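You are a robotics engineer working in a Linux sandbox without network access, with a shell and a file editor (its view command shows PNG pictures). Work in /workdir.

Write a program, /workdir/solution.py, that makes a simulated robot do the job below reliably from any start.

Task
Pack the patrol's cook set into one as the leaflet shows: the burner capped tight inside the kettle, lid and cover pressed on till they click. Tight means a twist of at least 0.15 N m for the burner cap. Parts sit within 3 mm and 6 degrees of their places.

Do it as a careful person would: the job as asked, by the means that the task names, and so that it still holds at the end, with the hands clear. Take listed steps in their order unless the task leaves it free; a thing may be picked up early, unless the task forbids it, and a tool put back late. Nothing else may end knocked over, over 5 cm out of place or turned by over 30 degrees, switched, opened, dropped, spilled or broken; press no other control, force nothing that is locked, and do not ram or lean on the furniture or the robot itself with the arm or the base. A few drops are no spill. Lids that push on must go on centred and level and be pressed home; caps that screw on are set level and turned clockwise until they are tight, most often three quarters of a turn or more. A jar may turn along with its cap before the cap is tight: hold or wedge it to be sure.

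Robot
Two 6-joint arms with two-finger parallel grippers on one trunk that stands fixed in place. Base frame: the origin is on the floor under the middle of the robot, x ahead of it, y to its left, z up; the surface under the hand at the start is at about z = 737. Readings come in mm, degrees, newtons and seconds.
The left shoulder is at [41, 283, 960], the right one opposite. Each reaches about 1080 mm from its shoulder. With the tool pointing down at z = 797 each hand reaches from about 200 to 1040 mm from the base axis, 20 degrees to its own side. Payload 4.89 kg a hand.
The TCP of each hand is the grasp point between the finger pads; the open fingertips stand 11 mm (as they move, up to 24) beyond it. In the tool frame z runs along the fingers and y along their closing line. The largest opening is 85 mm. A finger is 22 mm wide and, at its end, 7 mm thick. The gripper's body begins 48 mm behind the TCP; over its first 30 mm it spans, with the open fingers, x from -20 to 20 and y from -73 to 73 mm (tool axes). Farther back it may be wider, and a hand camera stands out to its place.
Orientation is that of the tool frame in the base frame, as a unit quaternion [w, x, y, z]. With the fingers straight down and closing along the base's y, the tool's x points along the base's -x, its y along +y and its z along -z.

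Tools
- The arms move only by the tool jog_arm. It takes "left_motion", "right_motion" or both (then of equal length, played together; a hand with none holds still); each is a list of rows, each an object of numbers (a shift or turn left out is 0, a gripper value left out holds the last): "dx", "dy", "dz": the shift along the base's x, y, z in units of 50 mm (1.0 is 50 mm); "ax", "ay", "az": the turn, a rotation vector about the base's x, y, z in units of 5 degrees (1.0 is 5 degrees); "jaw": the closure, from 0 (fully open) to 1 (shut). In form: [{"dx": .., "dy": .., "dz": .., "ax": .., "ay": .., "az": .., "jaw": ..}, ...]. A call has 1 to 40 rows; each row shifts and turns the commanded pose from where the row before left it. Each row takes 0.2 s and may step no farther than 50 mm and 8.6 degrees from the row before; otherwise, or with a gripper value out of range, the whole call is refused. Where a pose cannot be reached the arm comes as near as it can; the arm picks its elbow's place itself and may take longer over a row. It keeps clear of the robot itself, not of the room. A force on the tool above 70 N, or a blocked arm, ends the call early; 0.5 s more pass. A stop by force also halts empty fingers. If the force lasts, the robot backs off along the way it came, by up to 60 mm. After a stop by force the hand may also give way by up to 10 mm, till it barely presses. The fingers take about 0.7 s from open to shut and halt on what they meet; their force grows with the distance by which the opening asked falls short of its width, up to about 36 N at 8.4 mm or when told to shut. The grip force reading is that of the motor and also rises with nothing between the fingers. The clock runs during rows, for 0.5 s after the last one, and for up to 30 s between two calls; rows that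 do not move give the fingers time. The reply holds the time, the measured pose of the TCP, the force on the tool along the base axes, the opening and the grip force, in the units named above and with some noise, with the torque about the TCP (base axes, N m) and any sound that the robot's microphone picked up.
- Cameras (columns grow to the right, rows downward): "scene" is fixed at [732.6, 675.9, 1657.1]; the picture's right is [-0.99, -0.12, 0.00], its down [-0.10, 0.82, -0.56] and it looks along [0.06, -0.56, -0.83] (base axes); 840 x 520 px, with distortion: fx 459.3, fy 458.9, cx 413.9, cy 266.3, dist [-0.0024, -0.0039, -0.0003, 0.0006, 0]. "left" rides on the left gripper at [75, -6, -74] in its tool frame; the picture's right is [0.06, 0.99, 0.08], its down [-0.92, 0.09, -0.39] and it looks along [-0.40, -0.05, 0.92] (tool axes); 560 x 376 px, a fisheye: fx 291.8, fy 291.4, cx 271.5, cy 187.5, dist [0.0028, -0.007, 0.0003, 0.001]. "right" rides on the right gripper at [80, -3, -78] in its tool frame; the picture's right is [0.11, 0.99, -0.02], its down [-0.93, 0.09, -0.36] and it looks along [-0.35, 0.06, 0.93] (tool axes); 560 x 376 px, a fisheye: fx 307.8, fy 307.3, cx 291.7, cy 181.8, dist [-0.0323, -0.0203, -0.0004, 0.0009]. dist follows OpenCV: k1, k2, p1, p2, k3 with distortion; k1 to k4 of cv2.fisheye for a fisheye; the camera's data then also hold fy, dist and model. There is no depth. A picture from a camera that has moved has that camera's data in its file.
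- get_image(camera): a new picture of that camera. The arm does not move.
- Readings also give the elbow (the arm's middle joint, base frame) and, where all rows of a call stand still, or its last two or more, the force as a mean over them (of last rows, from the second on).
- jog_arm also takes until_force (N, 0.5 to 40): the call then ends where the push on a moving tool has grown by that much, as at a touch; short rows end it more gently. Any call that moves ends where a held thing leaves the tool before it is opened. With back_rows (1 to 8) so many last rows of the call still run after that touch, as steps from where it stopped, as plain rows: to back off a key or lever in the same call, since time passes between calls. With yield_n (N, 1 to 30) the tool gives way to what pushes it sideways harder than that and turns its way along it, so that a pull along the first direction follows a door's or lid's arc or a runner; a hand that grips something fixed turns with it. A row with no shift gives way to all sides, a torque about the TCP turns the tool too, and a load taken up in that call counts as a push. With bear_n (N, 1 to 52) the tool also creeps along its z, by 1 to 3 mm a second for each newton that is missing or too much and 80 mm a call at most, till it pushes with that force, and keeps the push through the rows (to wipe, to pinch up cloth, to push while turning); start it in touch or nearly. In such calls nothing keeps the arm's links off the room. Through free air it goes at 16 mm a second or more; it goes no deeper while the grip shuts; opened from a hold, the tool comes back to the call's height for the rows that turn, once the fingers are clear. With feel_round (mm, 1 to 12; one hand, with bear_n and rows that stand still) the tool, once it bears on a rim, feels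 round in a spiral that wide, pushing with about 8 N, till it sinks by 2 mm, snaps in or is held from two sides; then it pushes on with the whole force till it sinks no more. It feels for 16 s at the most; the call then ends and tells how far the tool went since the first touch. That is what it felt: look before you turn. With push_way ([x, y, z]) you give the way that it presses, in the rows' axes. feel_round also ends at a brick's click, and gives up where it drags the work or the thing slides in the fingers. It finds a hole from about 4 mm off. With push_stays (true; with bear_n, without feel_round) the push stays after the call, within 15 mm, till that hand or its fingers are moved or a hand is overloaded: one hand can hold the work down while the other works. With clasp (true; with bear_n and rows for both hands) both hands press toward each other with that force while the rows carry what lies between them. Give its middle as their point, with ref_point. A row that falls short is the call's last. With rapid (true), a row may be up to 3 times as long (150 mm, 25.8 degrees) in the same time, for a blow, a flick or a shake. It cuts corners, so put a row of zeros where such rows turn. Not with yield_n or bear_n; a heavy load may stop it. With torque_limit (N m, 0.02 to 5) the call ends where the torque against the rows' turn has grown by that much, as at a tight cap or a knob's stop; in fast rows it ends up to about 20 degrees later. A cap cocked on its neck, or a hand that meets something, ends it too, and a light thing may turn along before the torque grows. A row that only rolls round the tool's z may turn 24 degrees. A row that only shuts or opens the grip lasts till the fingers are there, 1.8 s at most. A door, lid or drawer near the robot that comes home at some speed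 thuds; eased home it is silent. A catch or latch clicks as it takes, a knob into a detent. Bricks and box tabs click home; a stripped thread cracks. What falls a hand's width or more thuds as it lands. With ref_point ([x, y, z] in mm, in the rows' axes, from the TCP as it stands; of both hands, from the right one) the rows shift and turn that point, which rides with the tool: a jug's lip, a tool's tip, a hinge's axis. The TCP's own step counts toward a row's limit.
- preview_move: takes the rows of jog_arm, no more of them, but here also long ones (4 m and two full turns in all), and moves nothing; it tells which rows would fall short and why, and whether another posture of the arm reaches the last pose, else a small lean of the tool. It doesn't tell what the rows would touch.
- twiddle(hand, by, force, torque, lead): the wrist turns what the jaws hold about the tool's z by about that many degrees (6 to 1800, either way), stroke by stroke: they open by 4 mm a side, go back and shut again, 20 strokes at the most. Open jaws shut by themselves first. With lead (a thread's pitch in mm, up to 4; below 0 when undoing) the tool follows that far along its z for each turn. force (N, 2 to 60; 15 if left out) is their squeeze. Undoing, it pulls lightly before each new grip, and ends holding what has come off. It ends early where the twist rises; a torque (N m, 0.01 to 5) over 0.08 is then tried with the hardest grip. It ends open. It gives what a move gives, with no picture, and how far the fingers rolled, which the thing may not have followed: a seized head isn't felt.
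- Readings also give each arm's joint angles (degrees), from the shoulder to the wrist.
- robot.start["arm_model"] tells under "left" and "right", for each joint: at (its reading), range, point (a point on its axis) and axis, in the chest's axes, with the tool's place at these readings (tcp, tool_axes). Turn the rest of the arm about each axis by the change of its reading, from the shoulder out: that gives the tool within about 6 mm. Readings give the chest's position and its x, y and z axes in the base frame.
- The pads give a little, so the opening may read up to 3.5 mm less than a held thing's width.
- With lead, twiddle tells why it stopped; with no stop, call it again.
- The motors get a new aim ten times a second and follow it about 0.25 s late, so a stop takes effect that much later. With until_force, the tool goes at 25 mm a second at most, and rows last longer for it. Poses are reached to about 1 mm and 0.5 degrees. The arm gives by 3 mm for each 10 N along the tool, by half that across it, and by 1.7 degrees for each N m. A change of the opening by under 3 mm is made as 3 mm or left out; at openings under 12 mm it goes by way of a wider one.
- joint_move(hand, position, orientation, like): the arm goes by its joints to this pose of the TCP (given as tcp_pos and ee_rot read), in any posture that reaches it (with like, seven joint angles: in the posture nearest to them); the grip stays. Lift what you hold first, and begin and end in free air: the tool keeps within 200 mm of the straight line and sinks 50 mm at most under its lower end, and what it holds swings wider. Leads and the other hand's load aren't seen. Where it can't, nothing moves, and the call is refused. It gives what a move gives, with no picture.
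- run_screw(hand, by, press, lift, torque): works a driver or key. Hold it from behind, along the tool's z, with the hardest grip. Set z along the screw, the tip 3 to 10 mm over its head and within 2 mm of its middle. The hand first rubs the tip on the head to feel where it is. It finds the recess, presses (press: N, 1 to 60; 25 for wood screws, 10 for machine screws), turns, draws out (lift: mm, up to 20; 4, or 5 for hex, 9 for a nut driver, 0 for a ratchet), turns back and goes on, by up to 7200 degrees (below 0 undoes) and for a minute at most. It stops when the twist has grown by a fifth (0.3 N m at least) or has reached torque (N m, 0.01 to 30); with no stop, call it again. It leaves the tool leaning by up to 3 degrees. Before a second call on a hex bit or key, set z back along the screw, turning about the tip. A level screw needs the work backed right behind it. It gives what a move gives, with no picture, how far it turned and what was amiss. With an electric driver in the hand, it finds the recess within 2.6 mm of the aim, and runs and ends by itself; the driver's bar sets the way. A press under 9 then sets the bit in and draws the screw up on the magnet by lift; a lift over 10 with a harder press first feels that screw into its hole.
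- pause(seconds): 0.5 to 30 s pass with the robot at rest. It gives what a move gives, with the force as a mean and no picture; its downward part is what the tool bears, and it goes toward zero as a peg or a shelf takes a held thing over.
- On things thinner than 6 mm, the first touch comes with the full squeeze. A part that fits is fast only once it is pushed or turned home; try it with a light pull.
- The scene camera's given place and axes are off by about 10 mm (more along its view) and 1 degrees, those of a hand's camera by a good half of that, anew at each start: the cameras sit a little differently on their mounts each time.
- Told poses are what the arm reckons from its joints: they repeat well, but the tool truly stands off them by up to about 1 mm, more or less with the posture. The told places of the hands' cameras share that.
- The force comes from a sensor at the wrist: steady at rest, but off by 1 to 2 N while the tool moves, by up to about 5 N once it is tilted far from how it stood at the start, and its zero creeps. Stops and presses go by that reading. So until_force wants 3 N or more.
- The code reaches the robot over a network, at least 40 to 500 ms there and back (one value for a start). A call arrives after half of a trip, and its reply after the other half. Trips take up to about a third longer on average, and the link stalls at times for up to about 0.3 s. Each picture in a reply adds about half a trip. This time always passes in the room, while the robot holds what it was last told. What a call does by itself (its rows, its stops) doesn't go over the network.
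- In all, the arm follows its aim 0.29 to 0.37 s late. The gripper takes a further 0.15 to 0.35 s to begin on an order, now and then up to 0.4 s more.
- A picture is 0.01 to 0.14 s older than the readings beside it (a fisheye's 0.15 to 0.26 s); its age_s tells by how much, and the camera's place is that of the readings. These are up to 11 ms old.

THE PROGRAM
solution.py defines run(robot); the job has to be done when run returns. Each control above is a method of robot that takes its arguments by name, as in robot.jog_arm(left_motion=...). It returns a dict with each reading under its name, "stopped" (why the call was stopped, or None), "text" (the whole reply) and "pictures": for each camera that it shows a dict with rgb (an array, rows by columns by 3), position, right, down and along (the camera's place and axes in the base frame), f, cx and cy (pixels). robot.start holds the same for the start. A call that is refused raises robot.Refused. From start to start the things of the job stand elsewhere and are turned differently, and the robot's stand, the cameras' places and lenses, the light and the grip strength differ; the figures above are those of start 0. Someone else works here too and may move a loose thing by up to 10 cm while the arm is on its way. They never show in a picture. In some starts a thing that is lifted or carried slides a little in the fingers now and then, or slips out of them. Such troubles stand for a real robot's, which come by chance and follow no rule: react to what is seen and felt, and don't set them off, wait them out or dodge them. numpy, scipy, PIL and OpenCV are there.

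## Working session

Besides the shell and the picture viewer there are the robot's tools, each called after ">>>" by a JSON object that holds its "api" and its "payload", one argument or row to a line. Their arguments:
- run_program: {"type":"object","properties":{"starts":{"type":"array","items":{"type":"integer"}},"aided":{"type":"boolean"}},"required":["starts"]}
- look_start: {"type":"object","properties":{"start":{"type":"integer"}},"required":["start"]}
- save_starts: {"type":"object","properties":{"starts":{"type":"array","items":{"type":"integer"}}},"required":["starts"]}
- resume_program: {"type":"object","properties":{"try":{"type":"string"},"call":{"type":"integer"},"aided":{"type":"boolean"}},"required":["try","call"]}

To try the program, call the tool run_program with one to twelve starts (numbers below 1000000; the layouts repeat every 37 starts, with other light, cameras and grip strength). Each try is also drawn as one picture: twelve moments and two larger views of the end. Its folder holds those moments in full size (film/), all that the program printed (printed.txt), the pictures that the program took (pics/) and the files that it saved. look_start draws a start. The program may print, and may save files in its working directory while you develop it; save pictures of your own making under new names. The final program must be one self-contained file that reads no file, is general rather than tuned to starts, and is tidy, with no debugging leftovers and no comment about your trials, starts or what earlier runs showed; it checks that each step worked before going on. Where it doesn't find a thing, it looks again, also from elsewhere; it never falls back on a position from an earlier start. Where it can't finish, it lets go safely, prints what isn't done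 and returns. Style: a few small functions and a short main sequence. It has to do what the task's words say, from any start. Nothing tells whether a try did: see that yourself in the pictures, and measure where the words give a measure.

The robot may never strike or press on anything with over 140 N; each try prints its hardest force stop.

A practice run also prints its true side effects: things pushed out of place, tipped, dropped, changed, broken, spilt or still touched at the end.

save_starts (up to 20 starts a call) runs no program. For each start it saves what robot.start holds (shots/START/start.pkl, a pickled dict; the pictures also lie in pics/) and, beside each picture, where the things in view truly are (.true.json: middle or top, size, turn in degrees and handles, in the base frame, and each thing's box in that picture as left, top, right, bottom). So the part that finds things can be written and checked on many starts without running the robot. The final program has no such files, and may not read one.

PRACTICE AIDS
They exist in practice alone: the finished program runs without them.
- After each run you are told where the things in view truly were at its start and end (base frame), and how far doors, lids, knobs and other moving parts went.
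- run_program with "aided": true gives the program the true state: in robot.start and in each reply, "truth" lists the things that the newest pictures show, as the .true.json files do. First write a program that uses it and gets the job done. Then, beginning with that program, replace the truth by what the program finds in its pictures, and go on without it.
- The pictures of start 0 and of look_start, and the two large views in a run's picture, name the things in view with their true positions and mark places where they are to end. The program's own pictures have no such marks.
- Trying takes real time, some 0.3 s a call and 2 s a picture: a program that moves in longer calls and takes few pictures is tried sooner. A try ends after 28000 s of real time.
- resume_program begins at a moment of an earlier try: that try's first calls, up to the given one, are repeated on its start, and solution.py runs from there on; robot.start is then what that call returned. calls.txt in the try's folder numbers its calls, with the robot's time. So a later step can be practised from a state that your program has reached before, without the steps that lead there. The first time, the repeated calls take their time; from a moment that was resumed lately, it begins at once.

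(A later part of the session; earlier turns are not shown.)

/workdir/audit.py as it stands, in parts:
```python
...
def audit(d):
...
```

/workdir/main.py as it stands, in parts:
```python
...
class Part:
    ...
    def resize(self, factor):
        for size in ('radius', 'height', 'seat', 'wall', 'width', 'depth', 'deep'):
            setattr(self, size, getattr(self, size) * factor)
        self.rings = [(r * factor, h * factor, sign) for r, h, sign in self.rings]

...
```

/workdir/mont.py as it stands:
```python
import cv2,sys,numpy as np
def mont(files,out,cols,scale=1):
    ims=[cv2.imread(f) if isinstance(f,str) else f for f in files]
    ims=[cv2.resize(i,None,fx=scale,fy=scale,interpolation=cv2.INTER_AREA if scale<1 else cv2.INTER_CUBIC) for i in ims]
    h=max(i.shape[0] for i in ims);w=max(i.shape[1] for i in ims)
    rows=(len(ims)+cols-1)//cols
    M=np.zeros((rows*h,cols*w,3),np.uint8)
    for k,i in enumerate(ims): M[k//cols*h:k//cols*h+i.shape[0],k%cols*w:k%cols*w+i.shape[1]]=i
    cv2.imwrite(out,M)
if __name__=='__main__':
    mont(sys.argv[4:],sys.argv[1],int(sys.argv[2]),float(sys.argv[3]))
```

View /workdir/v/m.png

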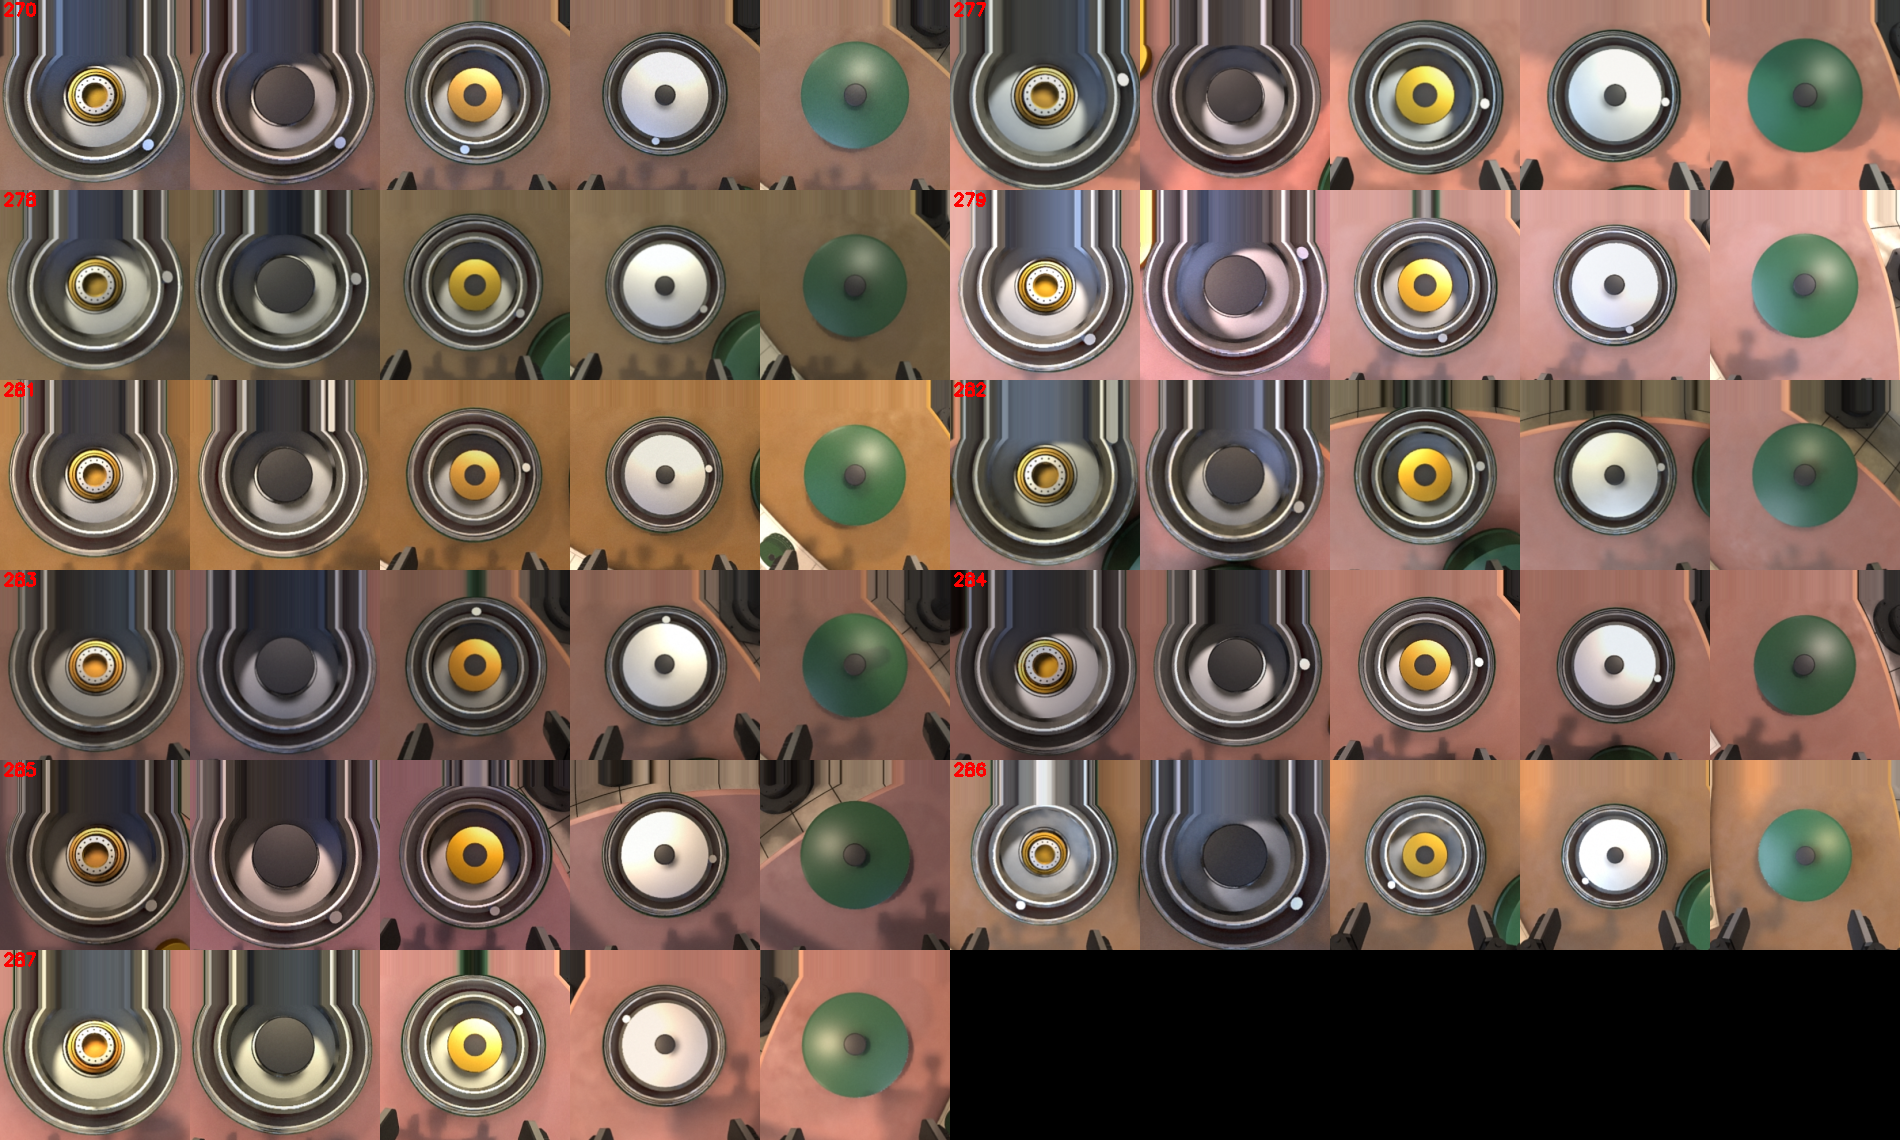

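```bash
cd /workdir && mkdir -p v/strips && cat > audit2.py <<'E'
import sys,glob,cv2,audit
for d in sorted(sum((glob.glob(f'runs/{a}*') for a in sys.argv[2:]),[]))[::-1][int(sys.argv[1])::2]:
    cv2.imwrite(f'v/strips/{d[5:]}.png',audit.audit(d))
E
export OMP_NUM_THREADS=1 OPENBLAS_NUM_THREADS=1; nohup sh -c 'python audit2.py 0 136_ > /tmp/a0.txt 2>&1; python audit2.py 1 136_ > /tmp/a1.txt 2>&1' >/dev/null 2>&1 &
cd /workdir; diff -q solution.py exp/main_v13.py
```

```text
(no output)
```

>>> {"api": "run_program", "payload": {
  "starts": [299,300,301,302,303,304,305,306,307,308,309,310]
}}

```text
start 299: the program ran to its end; ended at 1263 s after 636 calls; force stops 0; side effects: none; picture: runs/137_start299/film.png
truly, at the start (base frame, mm): cooker stand middle [790.0, 67.0, 770.0], turned 9.0 degrees; large billy middle [890.0, -166.0, 772.0], turned 96.0 degrees; medium billy middle [808.0, -398.0, 774.0], turned -14.0 degrees; small billy middle [623.0, -188.0, 776.0], turned 127.0 degrees; camp kettle middle [563.0, 193.0, 776.0], turned -83.0 degrees; spirit burner middle [584.0, 326.0, 759.0], turned -135.0 degrees; flame ring middle [618.0, 84.0, 755.0], turned 66.0 degrees; simmer ring middle [551.0, 525.0, 753.0], turned -75.0 degrees; burner cap middle [620.0, -42.0, 756.0], turned -10.0 degrees; camp kettle lid middle [684.0, 548.0, 757.0], turned 39.0 degrees; cooker cover middle [734.0, 332.0, 784.0], turned -86.0 degrees
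truly, at the end (base frame, mm): cooker stand middle [750.0, 17.0, 770.0], turned 5.0 degrees; large billy middle [750.0, 16.0, 776.0], turned 109.0 degrees; cooker cover middle [750.0, 17.0, 826.0], turned -110.0 degrees
cover: stopped in row 9 (left hand): the held thing left the tool; the commanded pose is now the measured one; trying again

start 300: the program ran to its end; ended at 1118 s after 519 calls; force stops 0; side effects: none; picture: runs/137_start300/film.png
truly, at the start (base frame, mm): cooker stand middle [830.0, 44.0, 757.0], turned -82.0 degrees; large billy middle [651.0, -156.0, 759.0], turned -90.0 degrees; medium billy middle [876.0, -165.0, 761.0], turned -118.0 degrees; small billy middle [861.0, 283.0, 763.0], turned -1.0 degrees; camp kettle middle [639.0, 243.0, 763.0], turned 109.0 degrees; spirit burner middle [625.0, 55.0, 745.0], turned -96.0 degrees; flame ring middle [657.0, 347.0, 741.0], turned -8.0 degrees; simmer ring middle [694.0, 460.0, 739.0], turned -73.0 degrees; burner cap middle [669.0, -32.0, 742.0], turned -157.0 degrees; camp kettle lid middle [849.0, 495.0, 744.0], turned -39.0 degrees; cooker cover middle [806.0, -478.0, 771.0], turned -112.0 degrees
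truly, at the end (base frame, mm): cooker stand middle [802.0, 17.0, 757.0], turned -85.0 degrees; large billy middle [802.0, 17.0, 763.0], turned -80.0 degrees; medium billy middle [802.0, 16.0, 769.0], turned -106.0 degrees; small billy middle [801.0, 17.0, 775.0], turned -20.0 degrees; camp kettle middle [803.0, 16.0, 779.0], turned 93.0 degrees; camp kettle lid middle [803.0, 16.0, 815.0], turned -73.0 degrees; cooker cover middle [802.0, 17.0, 814.0], turned -76.0 degrees

start 301: the program ran to its end; ended at 1443 s after 674 calls; force stops 0; side effects: none; picture: runs/137_start301/film.png
truly, at the start (base frame, mm): cooker stand middle [893.0, 184.0, 770.0], turned -169.0 degrees; large billy middle [642.0, 226.0, 771.0], turned -88.0 degrees; medium billy middle [749.0, -134.0, 773.0], turned -167.0 degrees; small billy middle [838.0, -273.0, 775.0], turned 162.0 degrees; camp kettle middle [793.0, 364.0, 775.0], turned 95.0 degrees; spirit burner middle [501.0, 527.0, 758.0], turned -176.0 degrees; flame ring middle [733.0, 150.0, 755.0], turned -95.0 degrees; simmer ring middle [751.0, 64.0, 753.0], turned 83.0 degrees; burner cap middle [612.0, 415.0, 756.0], turned -84.0 degrees; camp kettle lid middle [718.0, 506.0, 757.0], turned -42.0 degrees; cooker cover middle [925.0, -71.0, 782.0], turned -64.0 degrees
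truly, at the end (base frame, mm): cooker stand middle [682.0, 34.0, 770.0], turned 175.0 degrees; large billy middle [681.0, 34.0, 775.0], turned -104.0 degrees; medium billy middle [681.0, 33.0, 781.0], turned -155.0 degrees; small billy middle [681.0, 33.0, 786.0], turned -174.0 degrees; camp kettle middle [681.0, 34.0, 790.0], turned 63.0 degrees; camp kettle lid middle [681.0, 34.0, 824.0], turned -83.0 degrees; cooker cover middle [682.0, 34.0, 823.0], turned -51.0 degrees
small billy: the small billy was not where it had been; trying again
kettle: the fingers met something; trying again

start 302: the program ran to its end; ended at 1035 s after 513 calls; force stops 0; side effects: none; picture: runs/137_start302/film.png
truly, at the start (base frame, mm): cooker stand middle [799.0, 47.0, 763.0], turned 83.0 degrees; large billy middle [842.0, -166.0, 765.0], turned -87.0 degrees; medium billy middle [686.0, -359.0, 767.0], turned 4.0 degrees; small billy middle [628.0, -180.0, 769.0], turned -119.0 degrees; camp kettle middle [605.0, 250.0, 769.0], turned -177.0 degrees; spirit burner middle [585.0, 449.0, 752.0], turned -45.0 degrees; flame ring middle [576.0, 102.0, 748.0], turned 167.0 degrees; simmer ring middle [656.0, 51.0, 746.0], turned 82.0 degrees; burner cap middle [704.0, 545.0, 749.0], turned -119.0 degrees; camp kettle lid middle [866.0, 428.0, 751.0], turned -95.0 degrees; cooker cover middle [777.0, 285.0, 776.0], turned -109.0 degrees
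truly, at the end (base frame, mm): cooker stand middle [794.0, 19.0, 763.0], turned 80.0 degrees; large billy middle [794.0, 19.0, 769.0], turned -74.0 degrees; cooker cover middle [794.0, 19.0, 817.0], turned -128.0 degrees

start 303: the program ran to its end; ended at 1214 s after 582 calls; force stops 0; side effects: none; picture: runs/137_start303/film.png
truly, at the start (base frame, mm): cooker stand middle [858.0, -47.0, 772.0], turned -81.0 degrees; large billy middle [866.0, -250.0, 774.0], turned -87.0 degrees; medium billy middle [969.0, 222.0, 776.0], turned 172.0 degrees; small billy middle [681.0, -261.0, 778.0], turned -143.0 degrees; camp kettle middle [752.0, 183.0, 778.0], turned 29.0 degrees; spirit burner middle [803.0, 306.0, 761.0], turned 61.0 degrees; flame ring middle [702.0, 11.0, 757.0], turned -114.0 degrees; simmer ring middle [698.0, 390.0, 755.0], turned -82.0 degrees; burner cap middle [897.0, 82.0, 758.0], turned 82.0 degrees; camp kettle lid middle [834.0, 514.0, 759.0], turned -61.0 degrees; cooker cover middle [767.0, -487.0, 785.0], turned 65.0 degrees
truly, at the end (base frame, mm): cooker stand middle [759.0, -86.0, 772.0], turned -83.0 degrees; large billy middle [759.0, -86.0, 778.0], turned -77.0 degrees; medium billy middle [759.0, -87.0, 784.0], turned 147.0 degrees; small billy middle [759.0, -86.0, 789.0], turned -132.0 degrees; camp kettle middle [760.0, -86.0, 793.0], turned 11.0 degrees; camp kettle lid middle [760.0, -86.0, 829.0], turned -105.0 degrees; cooker cover middle [759.0, -86.0, 828.0], turned 97.0 degrees

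start 304: the program ran to its end; ended at 1448 s after 674 calls; force stops 0; side effects: none; picture: runs/137_start304/film.png
truly, at the start (base frame, mm): cooker stand middle [799.0, -75.0, 773.0], turned -106.0 degrees; large billy middle [932.0, 189.0, 774.0], turned -83.0 degrees; medium billy middle [677.0, -284.0, 776.0], turned -42.0 degrees; small billy middle [765.0, -562.0, 778.0], turned -86.0 degrees; camp kettle middle [860.0, -293.0, 778.0], turned 52.0 degrees; spirit burner middle [663.0, -55.0, 761.0], turned -135.0 degrees; flame ring middle [944.0, 18.0, 757.0], turned -62.0 degrees; simmer ring middle [822.0, 314.0, 756.0], turned -169.0 degrees; burner cap middle [631.0, 303.0, 759.0], turned -51.0 degrees; camp kettle lid middle [718.0, 296.0, 760.0], turned 12.0 degrees; cooker cover middle [719.0, 110.0, 786.0], turned 61.0 degrees
truly, at the end (base frame, mm): cooker stand middle [779.0, -57.0, 773.0], turned -95.0 degrees; large billy middle [779.0, -57.0, 778.0], turned -100.0 degrees; cooker cover middle [779.0, -57.0, 827.0], turned 51.0 degrees
stand: the medium billy was not where it had been; trying again

start 305: the program ran to its end; ended at 1647 s after 735 calls; force stops 0; side effects: none; picture: runs/137_start305/film.png
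truly, at the start (base frame, mm): cooker stand middle [915.0, -218.0, 765.0], turned -100.0 degrees; large billy middle [790.0, -14.0, 767.0], turned 174.0 degrees; medium billy middle [979.0, 17.0, 769.0], turned 173.0 degrees; small billy middle [797.0, -649.0, 770.0], turned -176.0 degrees; camp kettle middle [750.0, -435.0, 770.0], turned 171.0 degrees; spirit burner middle [939.0, 209.0, 754.0], turned -166.0 degrees; flame ring middle [757.0, -132.0, 750.0], turned 4.0 degrees; simmer ring middle [1046.0, -279.0, 748.0], turned 162.0 degrees; burner cap middle [843.0, 252.0, 751.0], turned -80.0 degrees; camp kettle lid middle [934.0, 332.0, 752.0], turned 25.0 degrees; cooker cover middle [942.0, -450.0, 778.0], turned 11.0 degrees
truly, at the end (base frame, mm): cooker stand middle [787.0, -6.0, 765.0], turned -87.0 degrees; large billy middle [787.0, -6.0, 770.0], turned 174.0 degrees; medium billy middle [787.0, -6.0, 776.0], turned 165.0 degrees; small billy middle [788.0, -6.0, 782.0], turned -131.0 degrees; camp kettle middle [788.0, -6.0, 785.0], turned -166.0 degrees; camp kettle lid middle [788.0, -6.0, 819.0], turned 1.0 degrees; cooker cover middle [787.0, -6.0, 818.0], turned 42.0 degrees
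stand: the kettle was not where it had been; trying again
kettle: stopped in row 16 (right hand): the held thing left the tool; the commanded pose is now the measured one; trying again

start 306: the program ran to its end; ended at 1192 s after 621 calls; force stops 0; side effects: none; picture: runs/137_start306/film.png
truly, at the start (base frame, mm): cooker stand middle [892.0, -113.0, 768.0], turned -128.0 degrees; large billy middle [777.0, 150.0, 770.0], turned 71.0 degrees; medium billy middle [722.0, -445.0, 772.0], turned 113.0 degrees; small billy middle [956.0, 210.0, 774.0], turned -176.0 degrees; camp kettle middle [674.0, -257.0, 774.0], turned 41.0 degrees; spirit burner middle [705.0, -83.0, 757.0], turned 22.0 degrees; flame ring middle [741.0, -5.0, 753.0], turned 172.0 degrees; simmer ring middle [811.0, 286.0, 751.0], turned -152.0 degrees; burner cap middle [747.0, 372.0, 754.0], turned 166.0 degrees; camp kettle lid middle [984.0, 388.0, 755.0], turned 114.0 degrees; cooker cover middle [910.0, -357.0, 781.0], turned -101.0 degrees
truly, at the end (base frame, mm): cooker stand middle [735.0, -117.0, 768.0], turned -126.0 degrees; large billy middle [734.0, -116.0, 774.0], turned 52.0 degrees; medium billy middle [734.0, -118.0, 779.0], turned 140.0 degrees; small billy middle [734.0, -118.0, 785.0], turned 158.0 degrees; camp kettle middle [734.0, -117.0, 789.0], turned 50.0 degrees; camp kettle lid middle [734.0, -117.0, 823.0], turned 78.0 degrees; cooker cover middle [735.0, -117.0, 822.0], turned -83.0 degrees

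start 307: the program ran to its end; ended at 1561 s after 750 calls; force stops 0; side effects: none; picture: runs/137_start307/film.png
truly, at the start (base frame, mm): cooker stand middle [898.0, 37.0, 766.0], turned -82.0 degrees; large billy middle [912.0, -158.0, 768.0], turned -68.0 degrees; medium billy middle [899.0, -399.0, 770.0], turned -116.0 degrees; small billy middle [745.0, -198.0, 772.0], turned 95.0 degrees; camp kettle middle [656.0, 193.0, 772.0], turned 44.0 degrees; spirit burner middle [645.0, 465.0, 755.0], turned 4.0 degrees; flame ring middle [749.0, 23.0, 751.0], turned -133.0 degrees; simmer ring middle [640.0, -77.0, 749.0], turned -63.0 degrees; burner cap middle [673.0, 408.0, 752.0], turned -161.0 degrees; camp kettle lid middle [880.0, 468.0, 754.0], turned 75.0 degrees; cooker cover middle [856.0, 267.0, 779.0], turned -87.0 degrees
truly, at the end (base frame, mm): cooker stand middle [759.0, 10.0, 766.0], turned -85.0 degrees; large billy middle [758.0, 9.0, 772.0], turned -56.0 degrees; cooker cover middle [759.0, 10.0, 820.0], turned -104.0 degrees
stand: stopped in row 7 (left hand): the held thing left the tool; the commanded pose is now the measured one; trying again
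large billy: stopped in row 5 (right hand): the held thing left the tool; the commanded pose is now the measured one; trying again
large billy: stopped in row 7 (right hand): the held thing left the tool; the commanded pose is now the measured one; trying again
small billy: stopped in row 10 (right hand): the held thing left the tool; the commanded pose is now the measured one; trying again

start 308: the program ran to its end; ended at 1081 s after 515 calls; force stops 0; side effects: none; picture: runs/137_start308/film.png
truly, at the start (base frame, mm): cooker stand middle [737.0, -40.0, 769.0], turned -11.0 degrees; large billy middle [824.0, -222.0, 771.0], turned -113.0 degrees; medium billy middle [833.0, -447.0, 773.0], turned 81.0 degrees; small billy middle [632.0, -200.0, 775.0], turned 110.0 degrees; camp kettle middle [565.0, 209.0, 775.0], turned 95.0 degrees; spirit burner middle [552.0, 355.0, 757.0], turned 93.0 degrees; flame ring middle [574.0, 16.0, 753.0], turned 66.0 degrees; simmer ring middle [686.0, 141.0, 751.0], turned 23.0 degrees; burner cap middle [594.0, -41.0, 754.0], turned -119.0 degrees; camp kettle lid middle [748.0, 443.0, 755.0], turned -10.0 degrees; cooker cover middle [815.0, 242.0, 783.0], turned -70.0 degrees
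truly, at the end (base frame, mm): cooker stand middle [737.0, -40.0, 769.0], turned -11.0 degrees; large billy middle [738.0, -40.0, 775.0], turned -99.0 degrees; cooker cover middle [737.0, -40.0, 826.0], turned -92.0 degrees

start 309: the program ran to its end; ended at 1376 s after 622 calls; force stops 0; side effects: none; picture: runs/137_start309/film.png
truly, at the start (base frame, mm): cooker stand middle [707.0, 146.0, 773.0], turned -65.0 degrees; large billy middle [583.0, 306.0, 775.0], turned -67.0 degrees; medium billy middle [872.0, -53.0, 777.0], turned 167.0 degrees; small billy middle [620.0, -115.0, 779.0], turned -81.0 degrees; camp kettle middle [832.0, -276.0, 779.0], turned 60.0 degrees; spirit burner middle [575.0, 28.0, 762.0], turned -153.0 degrees; flame ring middle [524.0, 487.0, 758.0], turned 76.0 degrees; simmer ring middle [505.0, 612.0, 756.0], turned -81.0 degrees; burner cap middle [552.0, 143.0, 759.0], turned 178.0 degrees; camp kettle lid middle [639.0, 575.0, 760.0], turned -161.0 degrees; cooker cover middle [746.0, 387.0, 786.0], turned -71.0 degrees; cook set leaflet middle [1001.0, 334.0, 880.0], turned -66.0 degrees
truly, at the end (base frame, mm): cooker stand middle [706.0, 145.0, 773.0], turned -65.0 degrees; large billy middle [706.0, 145.0, 779.0], turned -86.0 degrees; cooker cover middle [706.0, 145.0, 828.0], turned -92.0 degrees
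large billy: the large billy was not where it had been; trying again
large billy: stopped in row 5 (left hand): the held thing left the tool; the commanded pose is now the measured one; trying again

start 310: the program ran to its end; ended at 1355 s after 646 calls; force stops 0; side effects: none; picture: runs/137_start310/film.png
truly, at the start (base frame, mm): cooker stand middle [784.0, 106.0, 772.0], turned -88.0 degrees; large billy middle [780.0, -383.0, 774.0], turned 28.0 degrees; medium billy middle [829.0, -139.0, 776.0], turned -120.0 degrees; small billy middle [657.0, -181.0, 778.0], turned -95.0 degrees; camp kettle middle [544.0, 211.0, 778.0], turned 105.0 degrees; spirit burner middle [489.0, 418.0, 760.0], turned 60.0 degrees; flame ring middle [542.0, 26.0, 756.0], turned -60.0 degrees; simmer ring middle [612.0, -45.0, 754.0], turned 28.0 degrees; burner cap middle [518.0, 328.0, 758.0], turned 19.0 degrees; camp kettle lid middle [713.0, 538.0, 759.0], turned 130.0 degrees; cooker cover middle [721.0, 316.0, 786.0], turned -87.0 degrees
truly, at the end (base frame, mm): cooker stand middle [728.0, 54.0, 772.0], turned -93.0 degrees; large billy middle [727.0, 55.0, 778.0], turned 60.0 degrees; cooker cover middle [728.0, 54.0, 830.0], turned -109.0 degrees
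```

```bash
cd /workdir && cat /tmp/a0.txt /tmp/a1.txt | sort | tail -2; export OMP_NUM_THREADS=1 OPENBLAS_NUM_THREADS=1; (python audit2.py 0 137_ > /tmp/b0.txt 2>&1 & python audit2.py 1 137_ > /tmp/b1.txt 2>&1; wait); cat /tmp/b0.txt /tmp/b1.txt | sort; python - <<'E'
import glob,cv2
from mont import mont
mont([cv2.resize(cv2.imread(f),None,fx=.7,fy=.7,interpolation=cv2.INTER_AREA) for f in sorted(glob.glob('v/strips/13[67]*'))],'v/m2.png',3)
E
```

```text
136_start297 scale 0.995 cover-stand z should be 54.7 | large 0.8 medium 0.8 small 0.5 lid 1.1 | simmer 1.1 (abs 2.2) cap 0.9 (abs 2.0) flame 1.4
136_start298 scale 0.979 cover-stand z should be 53.8 | large 0.7 medium 1.0 small 1.0 lid 0.6 | simmer 0.6 (abs 1.1) cap 0.5 (abs 1.0) flame 0.8
137_start299 scale 1.006 cover-stand z should be 55.3 | large 0.3 medium 0.7 small 0.4 lid 0.9 | simmer 0.6 (abs 1.6) cap 0.8 (abs 1.6) flame 0.8
137_start300 scale 1.028 cover-stand z should be 56.5 | large 0.1 medium 0.3 small 0.2 lid 1.1 | simmer 0.5 (abs 1.6) cap 1.1 (abs 2.1) flame 0.1
137_start301 scale 0.968 cover-stand z should be 53.2 | large 0.4 medium 1.2 small 1.2 lid 0.5 | simmer 0.6 (abs 0.9) cap 1.4 (abs 1.1) flame 1.2
137_start302 scale 0.966 cover-stand z should be 53.2 | large 0.7 medium 0.2 small 0.7 lid 0.9 | simmer 0.6 (abs 1.1) cap 0.7 (abs 1.1) flame 1.6
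137_start303 scale 0.999 cover-stand z should be 54.9 | large 0.5 medium 0.1 small 0.1 lid 1.1 | simmer 0.9 (abs 2.0) cap 0.2 (abs 1.4) flame 1.4
137_start304 scale 0.978 cover-stand z should be 53.8 | large 0.9 medium 0.3 small 0.4 lid 0.9 | simmer 1.1 (abs 1.9) cap 0.9 (abs 1.7) flame 0.5
137_start305 scale 0.964 cover-stand z should be 53.0 | large 0.8 medium 0.7 small 1.2 lid 1.0 | simmer 0.5 (abs 1.0) cap 0.1 (abs 1.1) flame 1.1
137_start306 scale 0.978 cover-stand z should be 53.8 | large 0.5 medium 1.0 small 1.0 lid 0.4 | simmer 0.4 (abs 0.0) cap 1.2 (abs 1.1) flame 1.7
137_start307 scale 0.965 cover-stand z should be 53.1 | large 0.8 medium 0.8 small 0.5 lid 0.6 | simmer 0.3 (abs 0.9) cap 0.8 (abs 0.8) flame 0.7
137_start308 scale 1.030 cover-stand z should be 56.7 | large 0.9 medium 0.7 small 0.9 lid 0.9 | simmer 0.6 (abs 1.5) cap 0.6 (abs 1.3) flame 0.2
137_start309 scale 0.983 cover-stand z should be 54.1 | large 0.5 medium 0.6 small 0.9 lid 1.1 | simmer 0.3 (abs 1.0) cap 1.1 (abs 1.6) flame 0.6
137_start310 scale 1.037 cover-stand z should be 57.0 | large 1.1 medium 0.9 small 1.3 lid 1.0 | simmer 0.9 (abs 0.2) cap 1.1 (abs 0.4) flame 0.8
```

View /workdir/v/m2.png

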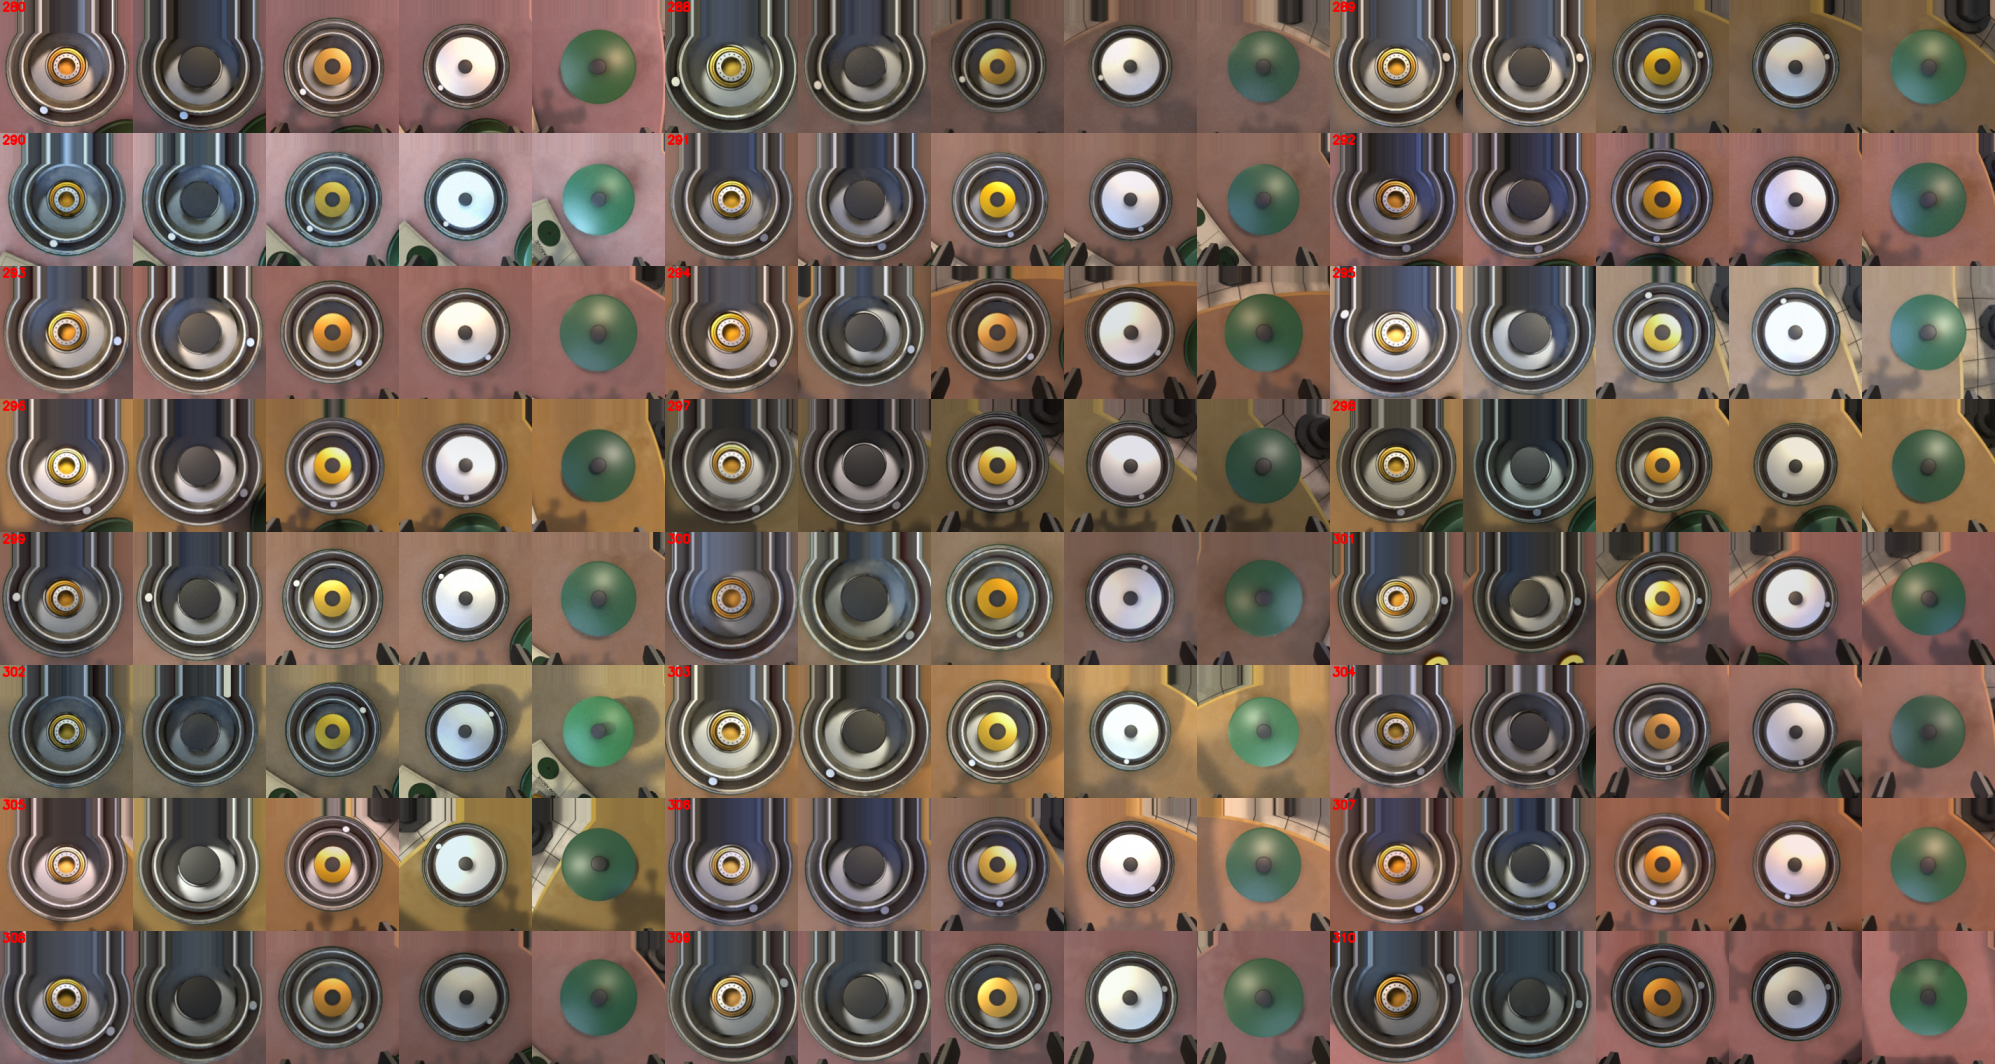

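View /workdir/runs/137_start307/film.png

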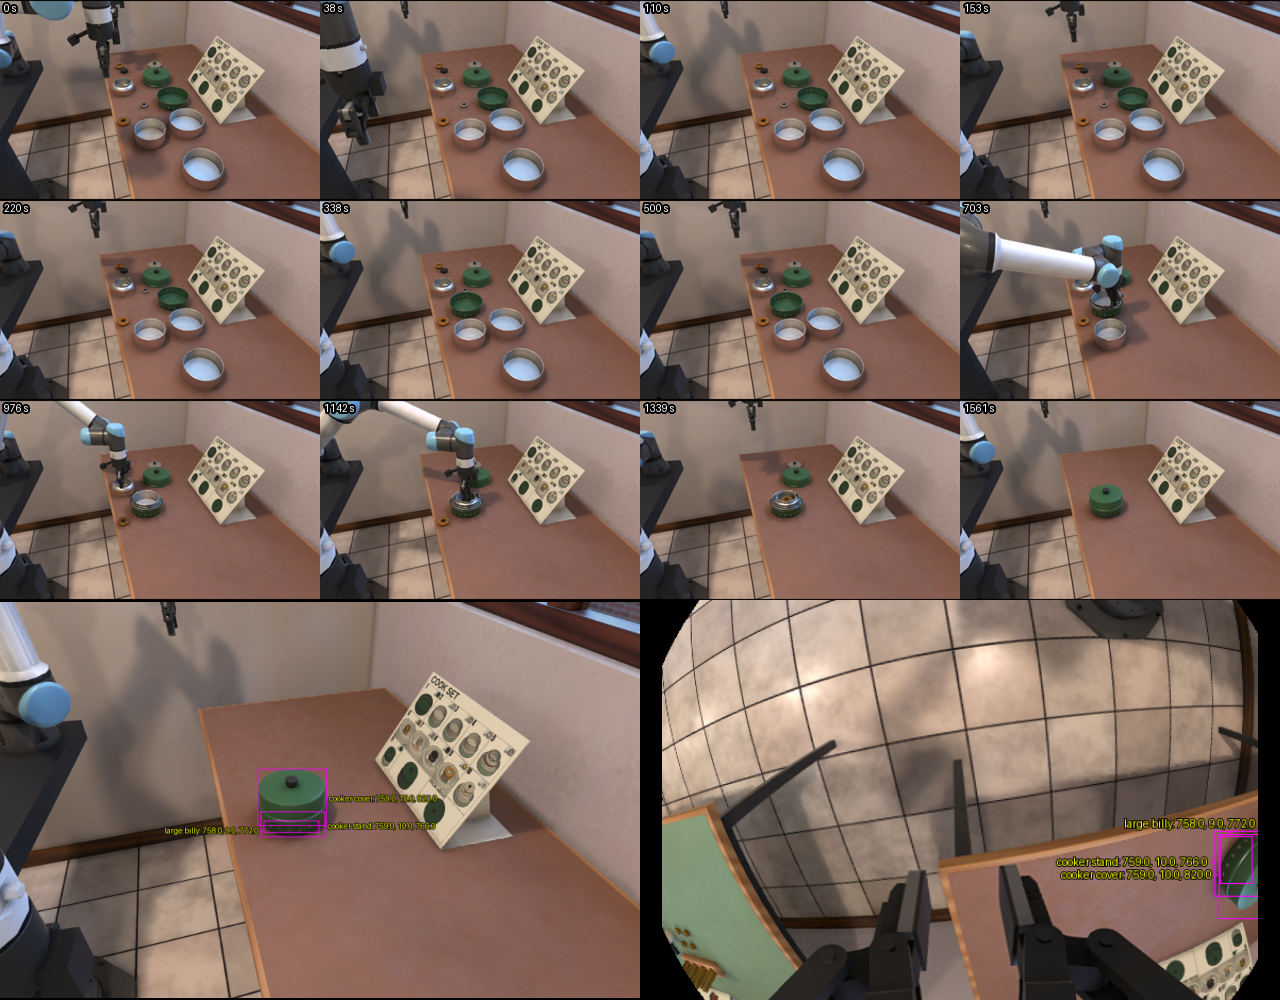

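```bash
cd /workdir && diff solution.py exp/main_v13.py && grep -n "open(\|pickle\|truth\|global \|print(" solution.py; grep -c "left the tool" runs/13[67]_*/printed.txt | grep -v ":0"; grep -l "Stopped" runs/13[67]_*/printed.txt; grep -h "slid in\|met something" runs/13[67]_*/printed.txt
```

```text
839:            print(f'{part.name}: {trouble}; trying again')
1267:        print(f'Stopped: {reason}. Not packed: {", ".join(left)}.')
runs/136_start280/printed.txt:2
runs/136_start288/printed.txt:1
runs/136_start292/printed.txt:1
runs/136_start293/printed.txt:1
runs/137_start299/printed.txt:1
runs/137_start305/printed.txt:1
runs/137_start307/printed.txt:4
runs/137_start309/printed.txt:1
lid: it has slid in the fingers; trying again
lid: it has slid in the fingers; trying again
kettle: the fingers met something; trying again
```

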